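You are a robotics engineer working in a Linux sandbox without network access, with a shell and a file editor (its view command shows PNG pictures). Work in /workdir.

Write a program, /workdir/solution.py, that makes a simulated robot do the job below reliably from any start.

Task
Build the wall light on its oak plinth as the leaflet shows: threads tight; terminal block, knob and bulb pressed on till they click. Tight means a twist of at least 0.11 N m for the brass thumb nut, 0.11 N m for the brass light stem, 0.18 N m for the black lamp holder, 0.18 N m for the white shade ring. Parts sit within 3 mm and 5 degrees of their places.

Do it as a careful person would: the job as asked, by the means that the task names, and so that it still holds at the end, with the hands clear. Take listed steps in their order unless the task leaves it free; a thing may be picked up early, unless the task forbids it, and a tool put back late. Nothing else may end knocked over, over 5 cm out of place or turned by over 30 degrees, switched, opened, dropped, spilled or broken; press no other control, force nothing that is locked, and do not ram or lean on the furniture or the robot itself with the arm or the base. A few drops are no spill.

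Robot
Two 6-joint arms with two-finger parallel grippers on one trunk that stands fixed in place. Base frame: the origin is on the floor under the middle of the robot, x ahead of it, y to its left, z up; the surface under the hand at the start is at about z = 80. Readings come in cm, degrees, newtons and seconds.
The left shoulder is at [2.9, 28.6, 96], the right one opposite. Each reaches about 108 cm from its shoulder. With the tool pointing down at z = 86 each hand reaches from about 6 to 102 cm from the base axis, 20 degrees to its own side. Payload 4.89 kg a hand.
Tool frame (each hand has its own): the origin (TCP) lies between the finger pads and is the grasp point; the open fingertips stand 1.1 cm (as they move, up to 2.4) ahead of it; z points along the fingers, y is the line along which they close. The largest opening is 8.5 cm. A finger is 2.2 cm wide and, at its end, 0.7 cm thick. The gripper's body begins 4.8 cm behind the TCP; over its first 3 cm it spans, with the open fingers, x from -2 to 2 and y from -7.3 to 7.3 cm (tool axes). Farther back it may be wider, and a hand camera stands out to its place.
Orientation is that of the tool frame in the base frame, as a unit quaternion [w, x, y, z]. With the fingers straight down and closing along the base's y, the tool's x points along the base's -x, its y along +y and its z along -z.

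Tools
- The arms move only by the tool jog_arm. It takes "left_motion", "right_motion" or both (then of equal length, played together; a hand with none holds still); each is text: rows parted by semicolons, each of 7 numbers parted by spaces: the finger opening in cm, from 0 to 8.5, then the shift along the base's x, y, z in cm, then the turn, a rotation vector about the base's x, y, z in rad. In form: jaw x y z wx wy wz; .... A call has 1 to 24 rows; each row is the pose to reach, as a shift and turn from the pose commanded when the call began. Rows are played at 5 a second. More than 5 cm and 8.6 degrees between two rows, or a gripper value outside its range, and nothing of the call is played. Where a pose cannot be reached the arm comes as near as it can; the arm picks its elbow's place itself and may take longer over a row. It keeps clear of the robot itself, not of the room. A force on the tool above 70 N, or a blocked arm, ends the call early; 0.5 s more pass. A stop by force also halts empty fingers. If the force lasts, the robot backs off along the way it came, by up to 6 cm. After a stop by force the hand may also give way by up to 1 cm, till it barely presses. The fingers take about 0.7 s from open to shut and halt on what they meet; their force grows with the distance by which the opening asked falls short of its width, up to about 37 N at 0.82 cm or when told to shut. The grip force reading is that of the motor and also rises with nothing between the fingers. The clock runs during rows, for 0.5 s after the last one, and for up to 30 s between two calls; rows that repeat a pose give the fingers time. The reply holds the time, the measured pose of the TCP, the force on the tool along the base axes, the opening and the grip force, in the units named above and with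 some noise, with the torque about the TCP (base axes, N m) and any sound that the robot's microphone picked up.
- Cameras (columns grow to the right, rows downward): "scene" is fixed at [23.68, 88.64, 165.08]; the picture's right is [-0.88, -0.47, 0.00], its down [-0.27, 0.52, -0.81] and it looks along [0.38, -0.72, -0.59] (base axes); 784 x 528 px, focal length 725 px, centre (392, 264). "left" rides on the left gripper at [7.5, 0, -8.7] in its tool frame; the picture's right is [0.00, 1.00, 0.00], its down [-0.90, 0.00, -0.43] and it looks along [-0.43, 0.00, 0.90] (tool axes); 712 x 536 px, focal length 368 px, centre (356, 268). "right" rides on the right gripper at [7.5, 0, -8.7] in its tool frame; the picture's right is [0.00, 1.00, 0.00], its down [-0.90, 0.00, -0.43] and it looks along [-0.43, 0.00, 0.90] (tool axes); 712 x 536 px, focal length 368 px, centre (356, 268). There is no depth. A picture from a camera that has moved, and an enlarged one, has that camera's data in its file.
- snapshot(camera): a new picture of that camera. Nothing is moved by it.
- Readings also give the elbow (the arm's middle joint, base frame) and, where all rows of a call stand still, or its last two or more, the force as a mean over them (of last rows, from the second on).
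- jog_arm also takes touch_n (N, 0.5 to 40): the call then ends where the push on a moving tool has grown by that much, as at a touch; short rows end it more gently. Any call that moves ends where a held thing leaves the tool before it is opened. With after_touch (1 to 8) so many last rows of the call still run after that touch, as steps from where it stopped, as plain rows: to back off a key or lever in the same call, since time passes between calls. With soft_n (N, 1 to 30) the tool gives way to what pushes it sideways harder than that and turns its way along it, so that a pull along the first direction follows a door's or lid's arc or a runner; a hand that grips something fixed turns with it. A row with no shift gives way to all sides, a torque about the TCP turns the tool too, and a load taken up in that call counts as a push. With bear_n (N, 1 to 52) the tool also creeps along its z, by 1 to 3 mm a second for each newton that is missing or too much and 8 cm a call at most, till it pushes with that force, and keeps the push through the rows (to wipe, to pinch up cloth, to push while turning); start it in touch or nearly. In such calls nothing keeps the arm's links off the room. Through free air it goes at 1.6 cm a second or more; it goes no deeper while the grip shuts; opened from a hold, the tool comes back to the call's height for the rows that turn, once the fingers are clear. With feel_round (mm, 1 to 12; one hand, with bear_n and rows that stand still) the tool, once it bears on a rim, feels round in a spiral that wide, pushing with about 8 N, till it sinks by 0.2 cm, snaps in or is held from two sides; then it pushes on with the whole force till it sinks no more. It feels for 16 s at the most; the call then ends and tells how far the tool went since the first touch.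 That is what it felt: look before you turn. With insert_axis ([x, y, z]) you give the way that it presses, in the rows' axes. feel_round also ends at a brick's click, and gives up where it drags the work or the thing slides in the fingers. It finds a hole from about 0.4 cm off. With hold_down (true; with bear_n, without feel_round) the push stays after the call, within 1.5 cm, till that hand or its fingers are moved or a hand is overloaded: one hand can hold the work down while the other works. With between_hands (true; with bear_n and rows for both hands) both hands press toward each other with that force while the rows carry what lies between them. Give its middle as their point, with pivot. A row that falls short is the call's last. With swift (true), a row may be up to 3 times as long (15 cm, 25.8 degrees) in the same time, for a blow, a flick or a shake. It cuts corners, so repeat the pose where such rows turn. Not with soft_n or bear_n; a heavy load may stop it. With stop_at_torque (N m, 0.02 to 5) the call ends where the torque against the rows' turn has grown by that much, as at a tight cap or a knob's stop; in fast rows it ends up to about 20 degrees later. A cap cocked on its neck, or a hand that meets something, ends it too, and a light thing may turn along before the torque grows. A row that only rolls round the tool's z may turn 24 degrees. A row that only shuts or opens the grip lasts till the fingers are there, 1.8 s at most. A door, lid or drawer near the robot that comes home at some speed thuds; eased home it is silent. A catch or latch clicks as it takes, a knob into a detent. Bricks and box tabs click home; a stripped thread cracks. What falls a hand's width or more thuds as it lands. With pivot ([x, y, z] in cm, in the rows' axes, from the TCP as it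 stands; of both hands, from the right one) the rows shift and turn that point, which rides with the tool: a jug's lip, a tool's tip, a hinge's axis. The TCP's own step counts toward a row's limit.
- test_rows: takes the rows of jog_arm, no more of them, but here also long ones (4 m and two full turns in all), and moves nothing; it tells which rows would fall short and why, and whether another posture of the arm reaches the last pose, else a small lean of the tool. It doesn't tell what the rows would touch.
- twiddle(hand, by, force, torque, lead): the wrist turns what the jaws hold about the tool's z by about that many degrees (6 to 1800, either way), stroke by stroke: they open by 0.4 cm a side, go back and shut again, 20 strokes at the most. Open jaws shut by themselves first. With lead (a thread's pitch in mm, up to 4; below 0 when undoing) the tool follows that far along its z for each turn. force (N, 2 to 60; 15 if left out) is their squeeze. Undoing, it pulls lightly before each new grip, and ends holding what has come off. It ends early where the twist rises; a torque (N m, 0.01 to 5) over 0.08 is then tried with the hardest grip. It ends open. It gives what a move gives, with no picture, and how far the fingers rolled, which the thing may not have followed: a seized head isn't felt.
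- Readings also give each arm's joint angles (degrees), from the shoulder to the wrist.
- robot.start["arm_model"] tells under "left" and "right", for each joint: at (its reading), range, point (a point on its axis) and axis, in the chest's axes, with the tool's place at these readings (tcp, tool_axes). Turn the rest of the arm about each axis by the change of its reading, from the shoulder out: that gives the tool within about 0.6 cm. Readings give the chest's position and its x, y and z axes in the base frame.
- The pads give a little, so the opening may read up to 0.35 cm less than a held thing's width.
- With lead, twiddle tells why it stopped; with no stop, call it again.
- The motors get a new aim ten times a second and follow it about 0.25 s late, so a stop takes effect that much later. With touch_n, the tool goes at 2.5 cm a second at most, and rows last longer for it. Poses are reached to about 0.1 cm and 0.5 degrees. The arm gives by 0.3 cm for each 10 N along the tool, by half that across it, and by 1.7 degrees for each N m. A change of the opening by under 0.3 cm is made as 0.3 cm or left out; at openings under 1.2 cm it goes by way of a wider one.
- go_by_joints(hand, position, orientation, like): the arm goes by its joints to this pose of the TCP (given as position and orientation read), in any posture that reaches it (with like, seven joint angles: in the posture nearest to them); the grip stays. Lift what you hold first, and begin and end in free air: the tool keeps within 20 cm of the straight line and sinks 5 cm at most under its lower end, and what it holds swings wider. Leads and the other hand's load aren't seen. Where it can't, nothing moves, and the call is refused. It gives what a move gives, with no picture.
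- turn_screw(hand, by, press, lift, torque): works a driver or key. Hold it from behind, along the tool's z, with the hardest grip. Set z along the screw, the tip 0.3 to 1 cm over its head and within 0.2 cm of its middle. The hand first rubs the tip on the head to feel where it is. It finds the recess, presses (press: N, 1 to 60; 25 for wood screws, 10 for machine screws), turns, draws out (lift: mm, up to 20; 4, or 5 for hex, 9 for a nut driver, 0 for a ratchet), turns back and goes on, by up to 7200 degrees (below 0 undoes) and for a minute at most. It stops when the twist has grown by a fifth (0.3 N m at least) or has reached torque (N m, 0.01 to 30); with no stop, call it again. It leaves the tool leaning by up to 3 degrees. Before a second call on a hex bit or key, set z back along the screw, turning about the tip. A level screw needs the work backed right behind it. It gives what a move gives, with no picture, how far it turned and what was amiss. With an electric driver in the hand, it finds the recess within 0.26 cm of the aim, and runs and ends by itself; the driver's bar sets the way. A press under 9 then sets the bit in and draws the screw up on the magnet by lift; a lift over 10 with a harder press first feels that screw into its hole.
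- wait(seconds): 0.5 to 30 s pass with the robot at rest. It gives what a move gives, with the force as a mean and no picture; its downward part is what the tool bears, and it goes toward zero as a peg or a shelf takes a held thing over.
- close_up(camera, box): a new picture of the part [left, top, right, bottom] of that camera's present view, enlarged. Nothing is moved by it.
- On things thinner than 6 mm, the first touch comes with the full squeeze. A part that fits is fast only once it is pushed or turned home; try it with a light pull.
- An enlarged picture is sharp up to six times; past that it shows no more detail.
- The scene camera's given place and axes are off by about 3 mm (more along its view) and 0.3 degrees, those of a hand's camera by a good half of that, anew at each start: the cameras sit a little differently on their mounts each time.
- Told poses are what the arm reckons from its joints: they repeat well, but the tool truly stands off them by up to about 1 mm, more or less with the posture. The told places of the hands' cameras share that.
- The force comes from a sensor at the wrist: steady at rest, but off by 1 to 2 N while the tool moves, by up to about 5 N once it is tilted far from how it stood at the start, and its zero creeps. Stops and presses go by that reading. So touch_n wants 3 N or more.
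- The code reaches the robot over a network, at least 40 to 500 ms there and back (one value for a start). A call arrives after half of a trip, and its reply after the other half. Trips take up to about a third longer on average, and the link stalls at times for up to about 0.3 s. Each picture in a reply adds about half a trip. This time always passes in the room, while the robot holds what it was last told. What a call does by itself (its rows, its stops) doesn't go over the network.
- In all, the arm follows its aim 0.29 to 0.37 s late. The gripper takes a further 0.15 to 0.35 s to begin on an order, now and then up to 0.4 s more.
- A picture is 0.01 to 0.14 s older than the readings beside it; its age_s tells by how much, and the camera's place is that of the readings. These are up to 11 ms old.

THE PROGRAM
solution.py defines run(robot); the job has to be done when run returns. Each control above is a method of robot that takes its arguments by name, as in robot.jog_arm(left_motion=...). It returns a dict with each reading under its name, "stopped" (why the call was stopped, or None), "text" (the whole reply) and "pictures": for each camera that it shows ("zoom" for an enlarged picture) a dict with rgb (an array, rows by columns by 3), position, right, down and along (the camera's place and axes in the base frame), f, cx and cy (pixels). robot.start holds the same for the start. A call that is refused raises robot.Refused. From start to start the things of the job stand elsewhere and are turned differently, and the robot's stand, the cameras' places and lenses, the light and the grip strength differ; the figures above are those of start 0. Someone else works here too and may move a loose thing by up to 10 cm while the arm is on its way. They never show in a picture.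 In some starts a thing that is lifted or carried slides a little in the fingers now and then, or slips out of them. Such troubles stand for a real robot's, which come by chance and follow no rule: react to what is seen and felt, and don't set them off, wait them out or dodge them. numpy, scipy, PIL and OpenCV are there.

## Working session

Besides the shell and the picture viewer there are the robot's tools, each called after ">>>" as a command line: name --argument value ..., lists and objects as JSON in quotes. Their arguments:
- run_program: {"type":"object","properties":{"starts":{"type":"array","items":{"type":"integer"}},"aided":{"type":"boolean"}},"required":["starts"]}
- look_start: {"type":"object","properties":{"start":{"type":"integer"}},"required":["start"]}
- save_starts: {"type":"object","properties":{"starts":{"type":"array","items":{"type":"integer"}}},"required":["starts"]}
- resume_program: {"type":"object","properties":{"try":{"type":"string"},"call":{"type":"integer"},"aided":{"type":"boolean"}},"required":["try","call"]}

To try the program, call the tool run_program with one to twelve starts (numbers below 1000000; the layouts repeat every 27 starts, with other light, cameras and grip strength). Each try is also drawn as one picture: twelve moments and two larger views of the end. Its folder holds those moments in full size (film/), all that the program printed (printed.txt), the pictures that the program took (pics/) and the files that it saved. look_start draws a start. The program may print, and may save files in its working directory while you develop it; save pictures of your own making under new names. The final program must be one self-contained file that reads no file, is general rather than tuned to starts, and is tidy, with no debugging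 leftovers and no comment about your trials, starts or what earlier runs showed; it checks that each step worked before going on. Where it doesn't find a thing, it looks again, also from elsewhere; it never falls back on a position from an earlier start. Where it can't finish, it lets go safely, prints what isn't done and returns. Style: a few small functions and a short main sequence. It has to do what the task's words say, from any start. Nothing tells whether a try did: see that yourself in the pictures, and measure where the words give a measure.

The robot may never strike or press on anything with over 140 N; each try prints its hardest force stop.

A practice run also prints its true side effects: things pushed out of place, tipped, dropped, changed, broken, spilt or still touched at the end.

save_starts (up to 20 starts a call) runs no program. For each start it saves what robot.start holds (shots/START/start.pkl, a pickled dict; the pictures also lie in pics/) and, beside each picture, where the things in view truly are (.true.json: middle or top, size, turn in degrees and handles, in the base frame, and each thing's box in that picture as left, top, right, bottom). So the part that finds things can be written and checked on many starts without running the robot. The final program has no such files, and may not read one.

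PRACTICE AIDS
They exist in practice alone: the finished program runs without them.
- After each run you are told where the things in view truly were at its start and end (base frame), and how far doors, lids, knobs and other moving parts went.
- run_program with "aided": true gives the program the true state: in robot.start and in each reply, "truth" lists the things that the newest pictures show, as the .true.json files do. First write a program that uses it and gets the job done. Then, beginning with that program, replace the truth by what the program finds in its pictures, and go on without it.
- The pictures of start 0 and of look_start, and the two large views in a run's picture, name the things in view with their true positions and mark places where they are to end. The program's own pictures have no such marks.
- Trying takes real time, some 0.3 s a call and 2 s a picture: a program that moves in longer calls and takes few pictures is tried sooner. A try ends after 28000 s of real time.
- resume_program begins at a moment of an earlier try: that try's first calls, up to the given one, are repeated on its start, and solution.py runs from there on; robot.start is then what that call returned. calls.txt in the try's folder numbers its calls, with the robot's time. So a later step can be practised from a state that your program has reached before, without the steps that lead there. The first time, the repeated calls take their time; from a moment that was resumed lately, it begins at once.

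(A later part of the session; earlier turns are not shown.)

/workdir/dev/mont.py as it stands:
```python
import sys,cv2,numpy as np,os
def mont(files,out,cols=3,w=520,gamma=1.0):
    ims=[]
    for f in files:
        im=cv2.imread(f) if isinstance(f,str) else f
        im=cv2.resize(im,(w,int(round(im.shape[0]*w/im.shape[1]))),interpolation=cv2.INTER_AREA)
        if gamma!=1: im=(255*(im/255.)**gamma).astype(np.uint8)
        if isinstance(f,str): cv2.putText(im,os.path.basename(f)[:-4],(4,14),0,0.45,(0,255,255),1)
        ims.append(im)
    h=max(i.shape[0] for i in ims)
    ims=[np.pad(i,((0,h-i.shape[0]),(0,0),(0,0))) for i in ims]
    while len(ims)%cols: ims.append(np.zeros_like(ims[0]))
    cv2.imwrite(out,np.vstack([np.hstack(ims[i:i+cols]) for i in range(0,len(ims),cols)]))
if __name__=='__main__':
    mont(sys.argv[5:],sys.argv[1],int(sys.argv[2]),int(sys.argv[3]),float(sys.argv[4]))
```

>>> run_program --starts '[1,28,82]'

```text
start 1: the program ran to its end; ended at 454 s after 276 calls; force stops 0; side effects: none; picture: runs/012_start1/film.png
truly, at the start (base frame, cm): brass cover rose middle [86.5, 13.5, 83.4], turned -90.0 degrees; brass gallery cup middle [76.3, 15.0, 81.5], turned 18.0 degrees; green enamel shade middle [84.8, -25.7, 82.4], turned 77.0 degrees; lever terminal block middle [69.9, 16.9, 81.6], turned 66.0 degrees; brass thumb nut middle [83.5, 24.3, 81.7], turned 66.0 degrees; brass thumb nut middle [62.8, 27.0, 80.8], turned 47.0 degrees; black dimmer knob middle [64.8, -4.4, 80.8], turned 84.0 degrees; brass light stem middle [62.1, -0.1, 80.9], turned 14.0 degrees; black lamp holder middle [59.9, -11.2, 82.2], turned -144.0 degrees; white shade ring middle [68.2, -38.6, 80.6], turned -19.0 degrees; opal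 globe bulb middle [71.5, -25.2, 84.1], turned -90.0 degrees; drill driver chuck middle [88.7, 36.0, 100.7], turned to -0.0 degrees (shut 0.0, open 360.0)
truly, at the end (base frame, cm): brass cover rose middle [81.0, -2.5, 85.6], turned -92.0 degrees; brass gallery cup middle [81.1, -2.4, 93.3], turned 16.0 degrees; green enamel shade middle [69.7, 4.4, 83.0], turned 50.0 degrees; lever terminal block middle [69.9, 16.9, 81.6], turned 66.0 degrees; brass thumb nut middle [83.5, 24.3, 81.7], turned 66.0 degrees; brass thumb nut middle [62.8, 27.0, 80.8], turned 47.0 degrees; black dimmer knob middle [64.8, -4.4, 80.8], turned 84.0 degrees; brass light stem middle [81.0, -2.5, 90.5], turned 59.0 degrees; black lamp holder middle [81.0, -2.5, 95.0], turned 166.0 degrees; white shade ring middle [81.0, -2.5, 96.1], turned -53.0 degrees; opal globe bulb middle [81.0, -2.5, 99.3], turned -90.0 degrees; oak moulding middle [72.0, -49.0, 84.0], turned -90.0 degrees; drill driver chuck middle [88.7, 36.0, 100.7], turned to -0.0 degrees (shut 0.0, open 360.0); green block battery middle [79.0, -43.0, 80.8], turned -90.0 degrees; blue crew t-shirt middle [84.0, 51.3, 84.5], its own corners (two of the hem, then the upper outer ends) [[73.2, 50.5, 80.8], [85.0, 51.9, 80.1], [73.6, 44.8, 80.1], [76.7, 57.3, 80.1]], the middle of its top edge [96.7, 48.1, 80.3], 11% lying open; smoke detector test button middle [84.8, -48.0, 83.4], slid to -0.0 (shut 0.0, open 0.4)
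truly, parts that move: drill driver chuck turns from 0 (shut) to 360 (open) degrees: -0 at the start, -0 to -0 on the way, -0 at the end; smoke detector test button slides from 0 (shut) to 4 (open) mm: -0 at the start, -0 to -0 on the way, -0 at the end; glue gun trigger slides from 0 (shut) to 12 (open) mm: -0 at the start, -0 to -0 on the way, -0 at the end; drill driver battery release button slides from 0 (shut) to 4 (open) mm: -0 at the start, -0 to -0 on the way, -0 at the end; drill driver trigger slides from 0 (shut) to 8 (open) mm: -0 at the start, -0 to -0 on the way, -0 at the end; arbor press ram slides from 0 (shut) to 40 (open) mm: -0 at the start, -0 to -0 on the way, -0 at the end; fluted dowel slides from 0 (shut) to 25 (open) mm: 0 at the start, 0 to 0 on the way, 0 at the end
7 F [-0.1  0.3  0.4] M [-0.04, 0.01, 0.54] | 
creep 99.1 t=400.1 p [81.07 -2.38 98.07] gap 4.04 gf 38 F [0.2 0.9 0.3] M [-0.11, 0.03, 0.61] | 
creep 103.5 t=401.3 p [81.06 -2.37 98.07] gap 4.08 gf 38 F [-0.1  0.2  0. ] M [-0.07, 0.03, 0.69] | 
creep 108.4 t=402.5 p [81.06 -2.4  98.07] gap 4.08 gf 37 F [-1.   2.8  0.5] M [-0.08, -0.02, 0.78] | 
creep 113.7 t=403.8 p [81.05 -2.41 98.07] gap 4.08 gf 38 F [-0.5  0.5  0.4] M [-0.14, 0.01, 0.9] | 
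creep 118.1 t=405.0 p [81.05 -2.39 98.07] gap 4.08 gf 38 F [0.5 0.7 0.3] M [-0.08, 0.02, 0.98] | 
creep 123.4 t=406.2 p [81.06 -2.38 98.06] gap 4.16 gf 38 F [0.1 0.1 0.3] M [-0.01, -0.04, 0.85] | 
creep 128.7 t=407.5 p [81.07 -2.37 98.06] gap 4.20 gf 39 F [0.4 0.6 0.4] M [-0.09, -0.01, 0.71] | 
creep 134.0 t=408.7 p [81.07 -2.38 98.06] gap 4.20 gf 39 F [0.2 0.8 1. ] M [-0.06, -0.02, 0.58] | 
creep 139.1 t=409.9 p [81.08 -2.38 98.06] gap 4.16 gf 39 F [0.1 0.6 0.4] M [-0.09, -0.02, 0.44] | 
creep 144.6 t=411.2 p [81.11 -2.36 98.07] gap 4.08 gf 38 F [-0.6  0.3  0.2] M [-0.08, -0.03, 0.33] | 
creep 148.6 t=412.4 p [81.1  -2.38 98.07] gap 4.08 gf 38 F [-0.7  0.4  0.3] M [-0.06, 0.04, 0.81] | 
ring peek p [81.034 -2.442 95.542] tilt 0.0 dir 0 yaw 0.0 0.54
bulb seen p [ 71.601 -25.154  80.836] tilt 0.0 dir 0 yaw 0.0 0.92
grip       t=427.9 p [ 71.6  -25.21  86.11] gap 4.48 gf 38 F [-0.1  0.7  3.1] M [-0.09, 0.04, 0.01] | 
lift       t=429.6 p [ 71.57 -25.14  90.96] gap 4.48 gf 38 F [-0.1  1.1  0.6] M [-0.16, -0.01, 0.0] | 
goal [ 81.08  -2.5  101.4 ] posture [ 2.2 18.6]
hover      t=436.0 p [ 81.12  -2.44 103.35] gap 4.48 gf 37 F [0.1 0.7 0.2] M [-0.08, 0.02, 0.0] | 
touch      t=439.0 p [ 81.07  -2.46 101.47] gap 4.48 gf 38 F [-0.3  0.5  1.5] M [-0.09, -0.03, 0.0] | stopped in row 12 (right hand): the force on the tool changed by as much as was asked; the commanded pose now lies on the row's line, as far along as the tool got
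bear       t=440.9 p [ 81.06  -2.47 101.47] gap 4.48 gf 38 F [-0.1  0.4  5.2] M [-0.06, -0.04, 0.0] | 
bear 8     t=442.7 p [ 81.05  -2.47 101.46] gap 4.48 gf 38 F [0.  0.5 8.5] M [-0.07, -0.01, 0.0] | 
bear 12    t=444.5 p [ 81.04  -2.47 101.45] gap 4.48 gf 38 F [-0.2  0.4 11.5] M [-0.06, -0.04, 0.0] | 
bear 16    t=446.4 p [ 81.04  -2.47 101.45] gap 4.48 gf 38 F [ 0.   0.5 14.5] M [-0.09, -0.03, 0.0] | 
bear 20    t=448.2 p [ 81.1   -2.46 101.3 ] gap 4.48 gf 39 F [ 0.8  0.8 19.8] M [-0.15, 0.02, 0.0] | heard: snap
bulb peek p [81.131 -2.437 96.056] tilt 0.0 dir 0 yaw 0.0 0.61
Sat Dec 26 05:44:30 2026

start 28: the program ran to its end; ended at 545 s after 256 calls; force stops 0; side effects: none; picture: runs/012_start28/film.png
truly, at the start (base frame, cm): brass cover rose middle [86.5, 13.5, 83.4], turned -90.0 degrees; brass gallery cup middle [76.3, 15.0, 81.5], turned 18.0 degrees; green enamel shade middle [84.8, -25.7, 82.4], turned 77.0 degrees; lever terminal block middle [69.9, 16.9, 81.6], turned 66.0 degrees; brass thumb nut middle [83.5, 24.3, 81.7], turned 66.0 degrees; brass thumb nut middle [62.8, 27.0, 80.8], turned 47.0 degrees; black dimmer knob middle [64.8, -4.4, 80.8], turned 84.0 degrees; brass light stem middle [62.1, -0.1, 80.9], turned 14.0 degrees; black lamp holder middle [59.9, -11.2, 82.2], turned -144.0 degrees; white shade ring middle [68.2, -38.6, 80.6], turned -19.0 degrees; opal globe bulb middle [71.5, -25.2, 84.1], turned -90.0 degrees; oak moulding middle [72.0, -49.0, 84.0], turned -90.0 degrees; green block battery middle [79.0, -43.0, 80.8], turned -90.0 degrees; smoke detector test button middle [84.8, -48.0, 83.4], slid to -0.0 (shut 0.0, open 0.4); grey block battery middle [89.0, -48.0, 83.9], turned -90.0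 degrees; glue gun switch middle [80.0, -67.0, 94.9], turned to -8.0 degrees (shut -8.0, open 8.0)
truly, at the end (base frame, cm): brass cover rose middle [81.0, -2.6, 85.6], turned -92.0 degrees; brass gallery cup middle [81.0, -2.5, 93.3], turned 16.0 degrees; green enamel shade middle [87.6, -14.8, 84.0], turned 42.0 degrees; lever terminal block middle [69.9, 16.9, 81.6], turned 66.0 degrees; brass thumb nut middle [83.5, 24.3, 81.7], turned 66.0 degrees; brass thumb nut middle [62.8, 27.0, 80.8], turned 47.0 degrees; black dimmer knob middle [64.8, -4.4, 80.8], turned 84.0 degrees; brass light stem middle [81.0, -2.6, 90.5], turned 61.0 degrees; black lamp holder middle [81.0, -2.6, 95.1], turned -164.0 degrees; white shade ring middle [81.0, -2.6, 96.1], turned -23.0 degrees; opal globe bulb middle [81.0, -2.6, 99.3], turned -90.0 degrees; oak moulding middle [72.0, -49.0, 84.0], turned -90.0 degrees; green block battery middle [79.0, -43.0, 80.8], turned -90.0 degrees; drill driver chuck middle [88.7, 36.0, 100.7], turned to -0.0 degrees (shut 0.0, open 360.0); blue crew t-shirt middle [84.0, 51.3, 84.5], its own corners (two of the hem, then the upper outer ends) [[73.2, 50.5, 80.8], [85.0, 51.9, 80.1], [73.7, 44.8, 80.1], [76.7, 57.2, 80.1]], the middle of its top edge [96.7, 48.1, 80.3], 11% lying open; glue gun switch middle [80.0, -67.0, 94.9], turned to -8.0 degrees (shut -8.0, open 8.0)
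truly, parts that move: smoke detector test button slides from 0 (shut) to 4 (open) mm: -0 at the start, -0 to -0 on the way, -0 at the end; glue gun switch turns from -8 (shut) to 8 (open) degrees: -8 at the start, -8 to -8 on the way, -8 at the end; drill driver chuck turns from 0 (shut) to 360 (open) degrees: -0 at the start, -0 to -0 on the way, -0 at the end; drill driver battery release button slides from 0 (shut) to 4 (open) mm: -0 at the start, -0 to -0 on the way, -0 at the end; drill driver trigger slides from 0 (shut) to 8 (open) mm: -0 at the start, -0 to -0 on the way, -0 at the end; laser level switch turns from -8 (shut) to 8 (open) degrees: -8 at the start, -8 to -8 on the way, -8 at the end; arbor press ram slides from 0 (shut) to 40 (open) mm: -0 at the start, -0 to -0 on the way, -0 at the end; fluted dowel slides from 0 (shut) to 25 (open) mm: 0 at the start, 0 to 0 on the way, 0 at the end
w 0.0 0.64
shut       t=465.0 p [81.12 -2.56 98.36] gap 4.20 gf 42 F [-0.3  0.1  2.2] M [-0.01, -0.07, 0.01] | 
  real 31.3
stroke     t=470.0 p [81.09 -2.58 98.18] gap 4.20 gf 43 F [-0.7  1.1  3.4] M [-0.02, -0.15, 0.04] | 
  roll 160 real 17.0
ring peek p [81.008 -2.549 95.635] tilt 0.0 dir 0 yaw 0.0 0.59
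shut       t=480.6 p [81.   -2.62 98.14] gap 4.12 gf 42 F [0.2 0.  2.5] M [-0.02, 0.01, 0.0] | 
  real 33.2
stroke     t=485.2 p [81.09 -2.61 97.99] gap 4.08 gf 41 F [0.3 0.1 0.3] M [0.1, -0.1, -0.1] | stopped in row 13 (right hand): the torque grew by the amount asked; the commanded pose is now the measured one
  roll 65 real 19.2
still      t=486.7 p [81.09 -2.61 97.99] gap 4.08 gf 41 F [-0.3  0.   0.5] M [0.06, -0.07, -0.04] | 
creep 70.1 t=488.4 p [81.09 -2.61 97.99] gap 4.08 gf 42 F [ 0.2 -0.3  0. ] M [0.05, -0.04, 0.14] | 
creep 74.8 t=490.0 p [81.09 -2.61 97.99] gap 4.08 gf 42 F [ 0.  -0.5  0.4] M [0.05, -0.02, 0.19] | 
creep 80.0 t=491.6 p [81.09 -2.61 97.99] gap 4.08 gf 41 F [ 0.  -0.3  0.1] M [0.04, -0.03, 0.18] | 
creep 84.9 t=493.3 p [81.08 -2.6  97.99] gap 4.08 gf 41 F [-0.5  0.1 -0.1] M [0.02, -0.06, 0.32] | 
ring peek p [81.074 -2.611 95.501] tilt 0.0 dir 0 yaw 0.0 0.65
bulb seen p [ 71.562 -25.23   80.836] tilt 0.0 dir 0 yaw 0.0 0.91
grip       t=513.3 p [ 71.53 -25.22  86.02] gap 4.48 gf 41 F [-0.3  0.2  3. ] M [-0.04, -0.04, 0.02] | 
lift       t=515.4 p [ 71.56 -25.23  90.99] gap 4.48 gf 42 F [-0.1  0.1 -0.1] M [0.0, -0.03, 0.0] | 
goal [ 81.01  -2.54 101.29] posture [ 2.4 18.6]
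hover      t=521.5 p [ 81.05  -2.54 103.28] gap 4.48 gf 41 F [-0.3  0.   0.3] M [0.02, -0.07, 0.03] | 
touch      t=525.0 p [ 81.06  -2.53 101.37] gap 4.48 gf 41 F [0.  0.1 1.5] M [-0.01, -0.01, 0.04] | stopped in row 12 (right hand): the force on the tool changed by as much as was asked; the commanded pose now lies on the row's line, as far along as the tool got
bear       t=527.3 p [ 81.04  -2.53 101.35] gap 4.48 gf 42 F [0.4 0.  5. ] M [0.01, 0.03, 0.04] | 
bear 8     t=529.6 p [ 81.03  -2.53 101.35] gap 4.48 gf 42 F [0.6 0.2 8.4] M [-0.02, 0.01, 0.04] | 
bear 12    t=531.9 p [ 81.01  -2.54 101.34] gap 4.48 gf 42 F [ 0.6  0.1 12.2] M [0.0, -0.02, 0.03] | 
bear 16    t=534.1 p [ 80.97  -2.58 101.33] gap 4.48 gf 41 F [ 0.6  0.3 15.6] M [-0.03, -0.04, 0.03] | 
bear 20    t=536.4 p [ 81.05  -2.59 101.22] gap 4.48 gf 42 F [ 0.8  0.1 19.5] M [-0.02, -0.06, 0.04] | heard: snap
bulb peek p [81.126 -2.583 96.018] tilt 0.0 dir 0 yaw 0.0 0.64
Sat Dec 26 05:45:43 2026

start 82: the program ran to its end; ended at 580 s after 329 calls; force stops 0; side effects: none; picture: runs/012_start82/film.png
truly, at the start (base frame, cm): brass cover rose middle [86.5, 13.5, 83.4], turned -90.0 degrees; brass gallery cup middle [76.3, 15.0, 81.5], turned 18.0 degrees; green enamel shade middle [84.8, -25.7, 82.4], turned 77.0 degrees; lever terminal block middle [69.9, 16.9, 81.6], turned 66.0 degrees; brass thumb nut middle [83.5, 24.3, 81.7], turned 66.0 degrees; brass thumb nut middle [62.8, 27.0, 80.8], turned 47.0 degrees; black dimmer knob middle [64.8, -4.4, 80.8], turned 84.0 degrees; brass light stem middle [62.1, -0.1, 80.9], turned 14.0 degrees; black lamp holder middle [59.9, -11.2, 82.2], turned -144.0 degrees; white shade ring middle [68.2, -38.6, 80.6], turned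 -19.0 degrees; opal globe bulb middle [71.5, -25.2, 84.1], turned -90.0 degrees; oak moulding middle [72.0, -49.0, 84.0], turned -90.0 degrees; green block battery middle [79.0, -43.0, 80.8], turned -90.0 degrees; smoke detector test button middle [84.8, -48.0, 83.4], slid to -0.0 (shut 0.0, open 0.4); grey block battery middle [89.0, -48.0, 83.9], turned -90.0 degrees; glue gun switch middle [80.0, -67.0, 94.9], turned to -8.0 degrees (shut -8.0, open 8.0)
truly, at the end (base frame, cm): brass cover rose middle [81.0, -2.6, 85.6], turned -92.0 degrees; brass gallery cup middle [81.1, -2.5, 93.3], turned 151.0 degrees; green enamel shade middle [81.5, -2.7, 95.4], turned -173.0 degrees; lever terminal block middle [69.9, 16.9, 81.6], turned 66.0 degrees; brass thumb nut middle [83.5, 24.3, 81.7], turned 66.0 degrees; brass thumb nut middle [62.8, 27.0, 80.8], turned 47.0 degrees; black dimmer knob middle [64.8, -4.4, 80.8], turned 84.0 degrees; brass light stem middle [81.0, -2.6, 90.5], turned 61.0 degrees; black lamp holder middle [56.8, -6.6, 82.2], turned -143.0 degrees; white shade ring middle [81.1, -2.4, 94.7], turned -20.0 degrees; opal globe bulb middle [81.2, -2.6, 97.0], turned -90.0 degrees; oak moulding middle [72.0, -49.0, 84.0], turned -90.0 degrees; green block battery middle [79.0, -43.0, 80.8], turned -90.0 degrees; drill driver chuck middle [88.7, 36.0, 100.7], turned to -0.0 degrees (shut 0.0, open 360.0); blue crew t-shirt middle [84.0, 51.3, 84.5], its own corners (two of the hem, then the upper outer ends) [[73.2, 50.5, 80.8], [85.0, 51.9, 80.1], [73.7, 44.8, 80.1], [76.7, 57.2, 80.1]], the middle of its top edge [96.7, 48.1, 80.3], 11% lying open; glue gun switch middle [80.0, -67.0, 94.9], turned to -8.0 degrees (shut -8.0, open 8.0)
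truly, parts that move: smoke detector test button slides from 0 (shut) to 4 (open) mm: -0 at the start, -0 to -0 on the way, -0 at the end; glue gun switch turns from -8 (shut) to 8 (open) degrees: -8 at the start, -8 to -8 on the way, -8 at the end; drill driver chuck turns from 0 (shut) to 360 (open) degrees: -0 at the start, -0 to -0 on the way, -0 at the end; drill driver battery release button slides from 0 (shut) to 4 (open) mm: -0 at the start, -0 to -0 on the way, -0 at the end; drill driver trigger slides from 0 (shut) to 8 (open) mm: -0 at the start, -0 to -0 on the way, -0 at the end; glue gun trigger slides from 0 (shut) to 12 (open) mm: -0 at the start, -0 to -0 on the way, -0 at the end; arbor press ram slides from 0 (shut) to 40 (open) mm: -0 at the start, -0 to -0 on the way, -0 at the end; fluted dowel slides from 0 (shut) to 25 (open) mm: 0 at the start, 0 to 0 on the way, 0 at the end
4 -0.6  0.3] M [0.08, 0.05, 0.01] | 
creep -129.9 t=520.5 p [81.18 -2.53 96.7 ] gap 4.19 gf 36 F [ 0.8 -1.5  0.9] M [0.21, 0.1, 0.0] | 
creep -125.0 t=521.9 p [81.18 -2.53 96.7 ] gap 4.19 gf 35 F [ 0.7 -0.7  0.8] M [0.1, 0.09, 0.01] | 
creep -119.9 t=523.3 p [81.1  -2.55 96.71] gap 4.19 gf 36 F [ 0.7 -1.1  0. ] M [0.15, 0.09, 0.0] | 
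creep -114.9 t=524.6 p [81.1  -2.55 96.71] gap 4.19 gf 36 F [ 0.7 -1.5  0.1] M [0.21, 0.09, 0.0] | 
creep -109.8 t=525.9 p [81.1  -2.55 96.71] gap 4.19 gf 36 F [ 0.6 -0.4  0.7] M [0.06, 0.06, 0.0] | 
creep -104.8 t=527.2 p [81.11 -2.54 96.72] gap 4.19 gf 36 F [ 0.5 -0.8  0.2] M [0.12, 0.05, 0.01] | 
creep -99.9 t=528.6 p [81.11 -2.54 96.72] gap 4.19 gf 36 F [ 0.5 -0.7  0.4] M [0.12, 0.05, 0.0] | 
creep -94.8 t=529.9 p [81.11 -2.54 96.72] gap 4.19 gf 35 F [ 0.3 -0.7  0.5] M [0.1, 0.03, 0.01] | 
creep -89.8 t=531.2 p [81.11 -2.54 96.72] gap 4.19 gf 36 F [ 0.6 -0.5  0.3] M [0.07, 0.08, 0.01] | 
creep -84.8 t=532.5 p [81.12 -2.54 96.72] gap 4.19 gf 36 F [ 0.7 -0.5  0.2] M [0.08, 0.1, 0.01] | 
creep -79.9 t=533.9 p [81.12 -2.54 96.72] gap 4.19 gf 36 F [ 0.6 -0.6  0.3] M [0.09, 0.08, 0.0] | 
ring peek p [81.085 -2.428 94.231] tilt 0.0 dir 0 yaw 0.0 0.74
bulb seen p [ 71.547 -25.214  80.912] tilt 0.0 dir 0 yaw 0.0 0.90
grip       t=549.3 p [ 71.58 -25.25  86.12] gap 4.50 gf 35 F [ 0.7 -0.4  0.7] M [0.07, 0.09, 0.02] | 
lift       t=551.0 p [ 71.59 -25.26  91.09] gap 4.50 gf 36 F [ 0.4 -0.2 -0.9] M [0.02, 0.05, -0.01] | 
goal [ 81.17  -2.64 100.03] posture [ 2.8 18.6]
hover      t=556.2 p [ 81.16  -2.66 102.03] gap 4.50 gf 36 F [ 0.6 -0.7  0.8] M [0.11, 0.07, 0.02] | 
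touch      t=559.3 p [81.2  -2.67 99.84] gap 4.50 gf 35 F [ 1.2 -0.5  0.5] M [0.06, 0.16, 0.02] | 
bear       t=561.4 p [81.21 -2.64 99.07] gap 4.50 gf 35 F [-0.4 -0.1  1.7] M [-0.01, -0.03, 0.02] | 
bear 8     t=563.3 p [81.2  -2.64 99.05] gap 4.50 gf 35 F [-0.1 -0.4  8.4] M [0.04, 0.0, 0.03] | 
bear 12    t=565.2 p [81.2  -2.64 99.05] gap 4.50 gf 36 F [-0.3 -0.5 11.7] M [0.03, 0.01, 0.03] | 
bear 16    t=567.2 p [81.21 -2.64 99.04] gap 4.50 gf 36 F [-0.4 -0.8 15. ] M [0.04, 0.05, 0.03] | 
bear 20    t=569.1 p [81.24 -2.63 99.04] gap 4.50 gf 36 F [-0.8 -0.9 20.1] M [0.01, 0.06, 0.03] | 
bear 25    t=571.0 p [81.24 -2.63 99.03] gap 4.50 gf 36 F [ 0.3 -0.6 24.7] M [0.07, -0.02, 0.02] | 
bear 30    t=572.9 p [81.25 -2.64 99.02] gap 4.50 gf 36 F [ 0.9 -0.4 29. ] M [0.04, -0.02, 0.02] | 
bulb peek p [81.247 -2.589 93.867] tilt 0.0 dir 0 yaw 0.0 0.78
Sat Dec 26 05:46:24 2026
```

```bash
cd /workdir/runs; grep -v "^ *File\|^    \|real\|^hover\|^lift\|^shut" 012_start1/printed.txt | sed 's/stopped in row/STOP/; s/(.* hand): the//' | cut -c1-135 | awk 'NR>18' | head -120
```

```text
grip       t=77.3 p [48.08  8.39 85.78] gap 1.80 gf 39 F [-0.1  0.1  0.1] M [0.01, -0.02, 0.01] | 
goal [81.12 -2.54 93.09] posture [  2.4 -22.1]
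touch      t=86.8 p [81.21 -2.57 93.27] gap 1.80 gf 39 F [-0.6  0.4  0.5] M [-0.07, -0.06, 0.0] | STOP 12  force on the tool changed by
bear       t=88.6 p [81.2  -2.56 93.26] gap 1.80 gf 39 F [-1.1  0.9  3.8] M [-0.1, -0.05, -0.01] | 
stroke     t=91.2 p [81.04 -2.49 93.25] gap 1.80 gf 39 F [-6.5  2.3  5.3] M [0.05, 0.05, 0.02] | 
stem peek p [81.078 -2.446 87.197] tilt 0.0 dir 0 yaw 0.0 0.69
stroke     t=103.2 p [81.16 -2.59 93.17] gap 1.76 gf 39 F [ 0.2 -0.5  0.5] M [0.04, 0.04, 0.01] | 
stem peek p [81.002 -2.494 87.105] tilt 0.0 dir 0 yaw 0.0 0.69
stroke     t=115.0 p [81.13 -2.58 93.1 ] gap 1.76 gf 39 F [ 0.7 -1.2  2.8] M [0.08, 0.02, 0.02] | 
stem peek p [80.979 -2.504 87.005] tilt 0.0 dir 0 yaw 0.0 0.70
stroke     t=126.5 p [81.21 -2.58 92.94] gap 1.80 gf 38 F [-0.2 -0.9 -0.3] M [-0.08, -0.04, -0.03] | 
stem peek p [81.013 -2.468 86.918] tilt 0.0 dir 0 yaw 0.0 0.68
stroke     t=137.4 p [81.17 -2.59 92.92] gap 1.76 gf 39 F [-0.3  0.7  0. ] M [-0.01, -0.06, -0.16] | STOP 16  torque grew by the amount
still      t=138.5 p [81.16 -2.59 92.92] gap 1.76 gf 39 F [0.4 0.5 0. ] M [0.09, -0.06, -0.14] | 
creep 135.8 t=139.7 p [81.15 -2.6  92.91] gap 1.76 gf 39 F [-0.6  0.1  0.3] M [0.03, 0.02, 0.16] | 
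creep 141.5 t=140.9 p [81.16 -2.61 92.91] gap 1.76 gf 39 F [ 0.  -0.2  0. ] M [0.0, 0.0, 0.18] | 
creep 147.4 t=142.2 p [81.17 -2.62 92.91] gap 1.76 gf 38 F [ 0.  -0.3  0.1] M [-0.02, -0.08, 0.37] | 
creep 153.2 t=143.4 p [81.17 -2.63 92.91] gap 1.80 gf 38 F [ 0.7 -0.5  0.3] M [0.03, 0.08, 0.31] | 
creep 159.6 t=144.7 p [81.18 -2.65 92.89] gap 1.80 gf 39 F [ 0.1 -0.6  0.4] M [0.04, 0.01, 0.25] | 
creep 165.6 t=145.9 p [81.17 -2.64 92.9 ] gap 1.76 gf 39 F [ 1.2 -2.4  0.5] M [-0.02, -0.01, 0.18] | 
creep -94.3 t=152.7 p [81.08 -2.65 92.91] gap 1.76 gf 39 F [-3.4 -1.   0.4] M [0.07, 0.03, 0.33] | 
creep -88.3 t=154.0 p [81.06 -2.69 92.92] gap 1.80 gf 38 F [-3.9 -0.8  0.2] M [-0.01, 0.01, 0.33] | 
creep -81.9 t=155.2 p [81.07 -2.69 92.94] gap 1.80 gf 39 F [-4.7 -0.6  0.4] M [0.01, 0.04, 0.25] | 
stem seen p [81.13  -2.613 86.883] tilt 0.0 dir 0 yaw 0.0 0.63
cup seen p [76.268 15.02  80.838] tilt 0.0 dir 0 yaw 0.0 0.67
grip       t=176.3 p [76.29 14.98 83.29] gap 4.28 gf 39 F [0.2 0.2 0.5] M [-0.03, 0.05, 0.01] | 
goal [81.13 -2.65 94.83] posture [   1.9 -111.6]
touch      t=185.5 p [81.1  -2.63 94.99] gap 4.28 gf 39 F [0.  0.1 0.7] M [0.01, 0.02, 0.01] | STOP 12  force on the tool changed by as
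bear       t=187.3 p [81.09 -2.63 94.99] gap 4.28 gf 38 F [0.3 0.  4.8] M [0.0, 0.04, 0.02] | 
stem seen p [81.17  -2.561 87.048] tilt 0.0 dir 0 yaw 0.0 0.35
holder seen p [ 60.027 -11.172  79.949] tilt 0.0 dir 0 yaw 0.0 0.58
grip       t=212.6 p [ 60.07 -11.17  85.08] gap 2.72 gf 39 F [-0.6  0.6  0.6] M [-0.07, -0.08, 0.0] | 
goal [81.21 -2.56 97.88] posture [ 3.4 18.6]
touch      t=221.5 p [81.23 -2.52 98.3 ] gap 2.72 gf 39 F [-0.1  0.1  0.4] M [-0.04, 0.02, 0.02] | STOP 10  force on the tool changed b
bear       t=223.3 p [81.22 -2.53 98.3 ] gap 2.72 gf 39 F [-0.1  0.4  4.7] M [-0.09, 0.02, 0.03] | 
stroke     t=225.6 p [81.14 -2.58 98.29] gap 2.72 gf 39 F [-3.8 -0.9  5.3] M [-0.16, 0.13, 0.04] | 
holder peek p [81.096 -2.54  93.192] tilt 0.0 dir 0 yaw 0.0 0.67
stroke     t=238.5 p [81.29 -2.47 98.18] gap 2.72 gf 39 F [0.2 0.6 0.4] M [-0.04, 0.02, 0.02] | 
holder peek p [81.109 -2.556 93.077] tilt 0.0 dir 0 yaw 0.0 0.69
stroke     t=249.9 p [81.25 -2.52 98.14] gap 2.76 gf 39 F [0.  0.6 0.4] M [-0.11, 0.06, 0.0] | 
holder peek p [81.123 -2.554 92.995] tilt 0.0 dir 0 yaw 0.0 0.68
stroke     t=262.5 p [81.24 -2.53 98.08] gap 2.72 gf 39 F [-0.1  0.3  0.3] M [-0.1, 0.01, 0.01] | 
holder peek p [81.123 -2.572 92.929] tilt 0.0 dir 0 yaw 0.0 0.69
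stroke     t=273.9 p [81.2  -2.54 98.01] gap 2.76 gf 39 F [0.6 1.  0.3] M [-0.1, 0.0, 0.02] | 
holder peek p [81.109 -2.565 92.835] tilt 0.0 dir 0 yaw 0.0 0.69
stroke     t=282.4 p [81.15 -2.55 98.02] gap 2.76 gf 39 F [-0.9  0.8  0.5] M [-0.11, 0.01, -0.13] | STOP 3  torque grew by the amount a
still      t=283.4 p [81.15 -2.55 98.02] gap 2.76 gf 39 F [-1.   0.6  0.2] M [-0.09, 0.02, -0.08] | 
creep -137.0 t=284.7 p [81.14 -2.54 98.01] gap 2.76 gf 38 F [-1.6  0.5  0.3] M [-0.07, -0.01, 0.14] | 
creep -132.0 t=285.9 p [81.13 -2.54 98.01] gap 2.76 gf 39 F [-0.1  0.3 -0.3] M [-0.06, 0.02, 0.18] | 
creep -127.3 t=287.1 p [81.13 -2.55 98.01] gap 2.76 gf 38 F [-0.3  0.7  0.3] M [-0.12, -0.02, 0.21] | 
creep -122.2 t=288.4 p [81.13 -2.54 98.01] gap 2.76 gf 39 F [-0.1  0.2  0.7] M [-0.03, 0.03, 0.33] | 
holder peek p [81.077 -2.49  92.831] tilt 0.0 dir 0 yaw 0.0 0.64
shade seen p [ 84.816 -25.644  81.05 ] tilt 0.0 dir 0 yaw 0.0 0.51
grip       t=306.5 p [ 77.86 -25.64  85.3 ] gap 0.60 gf 38 F [0.6 0.7 2.9] M [-0.09, -0.37, 0.02] | 
[[ 0.00000000e+00 -1.00000000e+00  0.00000000e+00  3.95626649e-03]
 [-9.99963990e-01  0.00000000e+00 -8.48641014e-03  0.00000000e+00]
 [ 8.48641014e-03  0.00000000e+00 -9.99963990e-01  4.30927347e+00]
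 [ 0.00000000e+00  0.00000000e+00  0.00000000e+00  1.00000000e+00]] [[-2.70069408e-05 -9.99990998e-01 -4.24309047e-03  1.06984439e-02]
 [-9.99918979e-01 -2.70069408e-05  1.27292714e-02 -7.06628261e+00]
 [-1.27292714e-02  4.24309047e-03 -9.99909977e-01  3.90075172e+00]
 [ 0.00000000e+00  0.00000000e+00  0.00000000e+00  1.00000000e+00]]
shade peek p [ 84.558 -25.779  85.962] tilt 0.5 dir -65 yaw -0.0 0.24
goal [74.06 -2.5  99.32] posture [  8.5 -69.8]
touch      t=315.0 p [ 74.01  -2.59 102.37] gap 0.52 gf 37 F [0.4 0.4 1.9] M [-0.06, -0.13, 0.0] | STOP 3  force on the tool changed by
bear       t=316.8 p [ 74.04  -2.58 102.42] gap 0.52 gf 37 F [-0.2  0.5  2.9] M [-0.07, -0.25, 0.0] | 
ring seen p [ 68.26  -38.528  80.019] tilt 0.0 dir 0 yaw 0.0 0.65
grip       t=333.4 p [ 68.29 -38.54  82.55] gap 4.12 gf 38 F [ 0.   0.7 -0.2] M [-0.1, 0.01, 0.0] | 
goal [81.08 -2.49 98.06] posture [  3.4 -41.6]
touch      t=344.9 p [81.15 -2.48 98.67] gap 4.12 gf 39 F [0.3 0.4 1.3] M [-0.05, 0.03, 0.01] | STOP 12  force on the tool changed by a
bear       t=346.7 p [81.15 -2.48 98.67] gap 4.12 gf 38 F [0.5 0.5 5.1] M [-0.06, 0.05, 0.0] | 
stroke     t=349.9 p [81.07 -2.5  98.55] gap 4.12 gf 38 F [-3.4 -0.5  4.6] M [-0.13, 0.07, 0.03] | 
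ring peek p [81.069 -2.472 96.038] tilt 0.0 dir 0 yaw 0.0 0.64
stroke     t=364.1 p [81.09 -2.47 98.4 ] gap 4.16 gf 39 F [0.  0.3 0.5] M [-0.06, 0.01, 0.03] | 
ring peek p [81.027 -2.482 95.814] tilt 0.0 dir 0 yaw 0.0 0.60
stroke     t=377.4 p [81.15 -2.48 98.18] gap 4.20 gf 38 F [-0.2  0.1  0.4] M [-0.1, 0.05, 0.03] | 
ring peek p [81.035 -2.498 95.653] tilt 0.0 dir 0 yaw 0.0 0.56
stroke     t=390.4 p [81.09 -2.47 98.11] gap 4.12 gf 39 F [-0.7 -0.6  0.3] M [-0.07, 0.04, -0.21] | STOP 12  torque grew by the amount 
still      t=391.4 p [81.09 -2.44 98.11] gap 4.12 gf 39 F [-0.6 -1.1  0.6] M [-0.09, 0.01, -0.15] | 
creep 69.7 t=392.6 p [81.07 -2.39 98.08] gap 4.12 gf 39 F [-0.8  0.4  0.2] M [-0.07, -0.05, 0.19] | 
creep 74.8 t=393.9 p [81.06 -2.39 98.08] gap 4.12 gf 38 F [0.  0.6 0.4] M [-0.09, -0.01, 0.23] | 
creep 79.8 t=395.1 p [81.06 -2.38 98.07] gap 4.12 gf 38 F [0.4 0.8 0.4] M [-0.11, 0.04, 0.21] | 
creep 84.2 t=396.4 p [81.06 -2.37 98.07] gap 4.08 gf 37 F [-0.4  0.6  0.4] M [-0.08, -0.05, 0.36] | 
creep 89.2 t=397.6 p [81.06 -2.36 98.07] gap 4.08 gf 37 F [0.4 0.6 0.5] M [-0.06, 0.04, 0.42] | 
creep 94.2 t=398.8 p [81.08 -2.39 98.07] gap 4.08 gf 37 F [-0.1  0.3  0.4] M [-0.04, 0.01, 0.54] | 
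creep 99.1 t=400.1 p [81.07 -2.38 98.07] gap 4.04 gf 38 F [0.2 0.9 0.3] M [-0.11, 0.03, 0.61] | 
creep 103.5 t=401.3 p [81.06 -2.37 98.07] gap 4.08 gf 38 F [-0.1  0.2  0. ] M [-0.07, 0.03, 0.69] | 
creep 108.4 t=402.5 p [81.06 -2.4  98.07] gap 4.08 gf 37 F [-1.   2.8  0.5] M [-0.08, -0.02, 0.78] | 
creep 113.7 t=403.8 p [81.05 -2.41 98.07] gap 4.08 gf 38 F [-0.5  0.5  0.4] M [-0.14, 0.01, 0.9] | 
creep 118.1 t=405.0 p [81.05 -2.39 98.07] gap 4.08 gf 38 F [0.5 0.7 0.3] M [-0.08, 0.02, 0.98] | 
creep 123.4 t=406.2 p [81.06 -2.38 98.06] gap 4.16 gf 38 F [0.1 0.1 0.3] M [-0.01, -0.04, 0.85] | 
creep 128.7 t=407.5 p [81.07 -2.37 98.06] gap 4.20 gf 39 F [0.4 0.6 0.4] M [-0.09, -0.01, 0.71] | 
creep 134.0 t=408.7 p [81.07 -2.38 98.06] gap 4.20 gf 39 F [0.2 0.8 1. ] M [-0.06, -0.02, 0.58] | 
creep 139.1 t=409.9 p [81.08 -2.38 98.06] gap 4.16 gf 39 F [0.1 0.6 0.4] M [-0.09, -0.02, 0.44] | 
creep 144.6 t=411.2 p [81.11 -2.36 98.07] gap 4.08 gf 38 F [-0.6  0.3  0.2] M [-0.08, -0.03, 0.33] | 
creep 148.6 t=412.4 p [81.1  -2.38 98.07] gap 4.08 gf 38 F [-0.7  0.4  0.3] M [-0.06, 0.04, 0.81] | 
ring peek p [81.034 -2.442 95.542] tilt 0.0 dir 0 yaw 0.0 0.54
bulb seen p [ 71.601 -25.154  80.836] tilt 0.0 dir 0 yaw 0.0 0.92
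grip       t=427.9 p [ 71.6  -25.21  86.11] gap 4.48 gf 38 F [-0.1  0.7  3.1] M [-0.09, 0.04, 0.01] | 
goal [ 81.08  -2.5  101.4 ] posture [ 2.2 18.6]
touch      t=439.0 p [ 81.07  -2.46 101.47] gap 4.48 gf 38 F [-0.3  0.5  1.5] M [-0.09, -0.03, 0.0] | STOP 12  force on the tool change
bear       t=440.9 p [ 81.06  -2.47 101.47] gap 4.48 gf 38 F [-0.1  0.4  5.2] M [-0.06, -0.04, 0.0] | 
bear 8     t=442.7 p [ 81.05  -2.47 101.46] gap 4.48 gf 38 F [0.  0.5 8.5] M [-0.07, -0.01, 0.0] | 
bear 12    t=444.5 p [ 81.04  -2.47 101.45] gap 4.48 gf 38 F [-0.2  0.4 11.5] M [-0.06, -0.04, 0.0] | 
bear 16    t=446.4 p [ 81.04  -2.47 101.45] gap 4.48 gf 38 F [ 0.   0.5 14.5] M [-0.09, -0.03, 0.0] | 
bear 20    t=448.2 p [ 81.1   -2.46 101.3 ] gap 4.48 gf 39 F [ 0.8  0.8 19.8] M [-0.15, 0.02, 0.0] | heard: snap
bulb peek p [81.131 -2.437 96.056] tilt 0.0 dir 0 yaw 0.0 0.61
Sat Dec 26 05:44:30 2026
```

```bash
cd /workdir/runs; for s in 28 82; do echo == $s; grep -v "^ *File\|^    \|real\|^hover\|^shut" 012_start$s/printed.txt | sed 's/stopped in row/STOP/; s/(.* hand): the//' | cut -c1-135 | awk '/holder seen/{f=1} /ring seen/{f=0} f' | grep -v "creep.*, -\?0\.0.\?\]" | head -42; done; cd 012_start1; python3 ../../dev/mont.py /tmp/b.png 8 240 1 $(ls d*.png | grep -v peek; ls d*peek.png | awk -F_ '{a[$2]=$0} END{for(k in a)print a[k]}') ../012_start28/d*shade*.png ../012_start82/d*shade*.png ../012_start82/d*holder.png
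```

```text
== 28
holder seen p [ 59.986 -11.216  79.968] tilt 0.0 dir 0 yaw 0.0 0.59
grip       t=266.2 p [ 60.01 -11.14  85.12] gap 2.72 gf 42 F [-0.2  0.   1. ] M [-0.01, -0.07, 0.03] | 
lift       t=268.2 p [ 60.04 -11.16  90.08] gap 2.72 gf 43 F [-0.1 -0.3 -0.5] M [0.04, -0.02, 0.0] | 
goal [81.11 -2.55 97.87] posture [ 3.5 18.6]
touch      t=277.4 p [81.11 -2.55 98.32] gap 2.72 gf 43 F [-0.5  0.2  0.4] M [-0.04, -0.07, 0.03] | STOP 12  force on the tool changed 
bear       t=279.6 p [81.1  -2.55 98.31] gap 2.72 gf 43 F [-0.5  0.   4.7] M [-0.05, -0.07, 0.02] | 
stroke     t=282.7 p [81.06 -2.57 98.29] gap 2.72 gf 43 F [-3.2 -0.5  4.4] M [-0.01, -0.02, 0.04] | 
holder peek p [81.009 -2.545 93.173] tilt 0.0 dir 0 yaw 0.0 0.69
stroke     t=299.1 p [81.09 -2.51 98.33] gap 2.68 gf 43 F [0.  0.5 0. ] M [-0.06, -0.02, 0.02] | 
holder peek p [81.006 -2.547 93.103] tilt 0.0 dir 0 yaw 0.0 0.70
stroke     t=313.5 p [81.1  -2.56 98.1 ] gap 2.76 gf 42 F [-1.3  0.1  0.1] M [0.06, 0.13, 0.04] | 
holder peek p [81.022 -2.568 93.007] tilt 0.0 dir 0 yaw 0.0 0.70
stroke     t=330.1 p [81.12 -2.54 98.15] gap 2.72 gf 43 F [-0.8  1.3  2.4] M [0.08, 0.23, 0.04] | 
holder peek p [81.028 -2.586 92.907] tilt 0.0 dir 0 yaw 0.0 0.71
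stroke     t=344.0 p [81.11 -2.55 97.97] gap 2.76 gf 43 F [ 0.4 -0.2  1.2] M [-0.04, -0.27, 0.03] | 
holder peek p [81.019 -2.546 92.842] tilt 0.0 dir 0 yaw 0.0 0.68
stroke     t=355.6 p [81.14 -2.57 98.01] gap 2.76 gf 43 F [0.  0.3 0. ] M [0.03, -0.05, -0.18] | STOP 3  torque grew by the amount aske
still      t=357.1 p [81.13 -2.58 98.01] gap 2.76 gf 43 F [-0.3  0.  -0.2] M [0.09, -0.06, -0.09] | 
creep -135.4 t=358.7 p [81.13 -2.58 98.01] gap 2.76 gf 43 F [-0.3 -0.3 -0.2] M [0.02, -0.02, 0.19] | 
creep -130.3 t=360.3 p [81.13 -2.58 98.01] gap 2.76 gf 43 F [-0.5 -0.1  0. ] M [-0.03, -0.07, 0.2] | 
creep -125.4 t=362.1 p [81.13 -2.59 98.01] gap 2.76 gf 43 F [ 0.1  0.  -0.3] M [-0.05, 0.02, 0.29] | 
holder peek p [81.047 -2.539 92.802] tilt 0.0 dir 0 yaw 0.0 0.65
shade seen p [ 84.785 -25.702  81.051] tilt 0.0 dir 0 yaw 0.0 0.51
grip       t=387.0 p [ 77.91 -25.69  85.35] gap 0.56 gf 41 F [-1.  -0.6  3. ] M [0.06, -0.4, -0.01] | 
lift       t=389.0 p [ 77.78 -25.77  89.98] gap 0.48 gf 40 F [-0.3 -0.1 -1.6] M [0.02, 0.03, 0.01] | 
[[-2.81274819e-03 -9.99991998e-01 -2.84475671e-03  4.76179993e-03]
 [-9.99931982e-01  2.84475671e-03 -1.13110087e-02  0.00000000e+00]
 [ 1.13190109e-02  2.81274819e-03 -9.99931982e-01  4.37697081e+00]
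 [ 0.00000000e+00  0.00000000e+00  0.00000000e+00  1.00000000e+00]] [[-2.81678870e-03 -9.99991998e-01  2.84079542e-03 -9.90253619e-02]
 [-9.99959989e-01  2.84079542e-03  8.48237507e-03 -7.03741711e+00]
 [-8.49037731e-03 -2.81678870e-03 -9.99959989e-01  3.86966292e+00]
 [ 0.00000000e+00  0.00000000e+00  0.00000000e+00  1.00000000e+00]]
shade peek p [ 84.549 -25.963  85.971] tilt 0.3 dir 93 yaw -0.0 0.26
goal [74.04 -2.61 99.23] posture [  8.6 -69.6]
touch      t=397.3 p [ 74.08  -2.56 102.31] gap 0.52 gf 40 F [ 1.1 -0.6  1. ] M [0.07, -0.22, 0.0] | STOP 3  force on the tool changed 
bear       t=399.5 p [ 74.1   -2.57 102.31] gap 0.52 gf 40 F [-0.1 -0.8  2.5] M [0.04, -0.29, -0.03] | 
== 82
holder seen p [ 60.007 -11.221  80.045] tilt 0.0 dir 0 yaw 0.0 0.60
grip       t=225.7 p [ 60.01 -11.28  85.26] gap 0.00 gf 29 F [ 1.  -0.5  0.8] M [0.08, 0.15, 0.02] | 
lift       t=227.6 p [ 60.01 -11.27  90.24] gap 0.00 gf 28 F [ 0.9  0.  -0.1] M [0.01, 0.12, -0.01] | 
goal [81.06 -2.55 98.14] posture [ 3.5 18.7]
touch      t=235.5 p [81.08 -2.59 97.95] gap 0.00 gf 29 F [ 0.3 -0.1  0.5] M [0.02, 0.04, 0.02] | 
bear       t=237.5 p [81.1  -2.59 97.21] gap 0.00 gf 28 F [ 0.6 -0.2  0.4] M [0.04, 0.09, 0.01] | 
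stroke     t=239.8 p [81.08 -2.57 97.23] gap 0.00 gf 29 F [0.4 0.3 0.6] M [-0.03, 0.06, 0.02] | 
holder peek p [81.142 -2.62  91.548] tilt 0.0 dir 0 yaw 0.0 0.23
stroke     t=251.8 p [81.08 -2.59 96.73] gap 0.00 gf 29 F [0.9 0.  0.3] M [0.0, 0.14, 0.01] | 
holder peek p [81.117 -2.605 91.428] tilt 0.0 dir 0 yaw 0.0 0.21
stroke     t=263.8 p [81.1  -2.59 96.6 ] gap 0.00 gf 28 F [-0.1  0.   0.8] M [0.0, 0.0, 0.01] | 
holder peek p [81.134 -2.609 91.291] tilt 0.0 dir 0 yaw 0.0 0.21
stroke     t=276.0 p [81.12 -2.57 96.49] gap 0.00 gf 28 F [-0.1 -0.9  0.7] M [0.15, -0.02, 0.01] | 
holder peek p [81.124 -2.584 91.242] tilt 0.0 dir 0 yaw 0.0 0.20
stroke     t=288.0 p [81.07 -2.56 96.4 ] gap 0.00 gf 29 F [ 0.2 -0.2  0.8] M [0.04, 0.04, 0.01] | 
holder peek p [81.106 -2.576 91.248] tilt 0.0 dir 0 yaw 0.0 0.20
stroke     t=300.1 p [81.12 -2.6  96.47] gap 0.00 gf 29 F [ 0.1 -0.5  0.7] M [0.09, 0.02, 0.02] | 
holder peek p [81.099 -2.583 91.25 ] tilt 0.0 dir 0 yaw 0.0 0.21
stroke     t=312.2 p [81.14 -2.57 96.42] gap 0.00 gf 29 F [ 0.4 -0.4  0.9] M [0.08, 0.06, 0.02] | 
holder peek p [81.089 -2.579 91.233] tilt 0.0 dir 0 yaw 0.0 0.21
stroke     t=324.2 p [81.1  -2.59 96.41] gap 0.00 gf 29 F [0.6 0.1 0.8] M [0.0, 0.09, 0.02] | 
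holder peek p [81.109 -2.63  91.519] tilt 0.0 dir 0 yaw 0.0 0.22
holder peek p [81.135 -2.632 91.526] tilt 0.0 dir 0 yaw 0.0 0.18
shade seen p [ 84.769 -25.707  81.174] tilt 0.0 dir 0 yaw 0.0 0.51
grip       t=367.0 p [ 77.82 -25.69  85.38] gap 0.59 gf 34 F [-0.1 -0.3  3.2] M [0.04, -0.19, 0.01] | 
lift       t=368.7 p [ 77.79 -25.71  90.17] gap 0.47 gf 34 F [ 0.3 -0.7 -1.3] M [0.11, 0.12, 0.0] | 
[[ 7.00193954e-06 -9.99999000e-01 -1.41439179e-03  2.28569979e-02]
 [-9.99950986e-01  7.00193954e-06 -9.90074251e-03  0.00000000e+00]
 [ 9.90074251e-03  1.41439179e-03 -9.99949986e-01  4.27412495e+00]
 [ 0.00000000e+00  0.00000000e+00  0.00000000e+00  1.00000000e+00]] [[-2.81678870e-03 -9.99991998e-01  2.84079542e-03 -3.41494372e-02]
 [-9.99959989e-01  2.84079542e-03  8.48237507e-03 -7.01281180e+00]
 [-8.49037731e-03 -2.81678870e-03 -9.99959989e-01  3.93613199e+00]
 [ 0.00000000e+00  0.00000000e+00  0.00000000e+00  1.00000000e+00]]
shade peek p [ 84.601 -25.902  86.224] tilt 1.2 dir -147 yaw -0.0 0.24
goal [74.16 -2.64 98.02] posture [  9.  -69.6]
touch      t=376.9 p [74.19 -2.66 99.33] gap 0.47 gf 34 F [ 0.9 -0.5  0.2] M [0.07, 0.15, 0.01] | STOP 12  force on the tool changed by
bear       t=378.8 p [74.2  -2.64 99.23] gap 0.47 gf 34 F [ 0.5 -0.3  2.3] M [0.05, 0.01, 0.01] | 
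```

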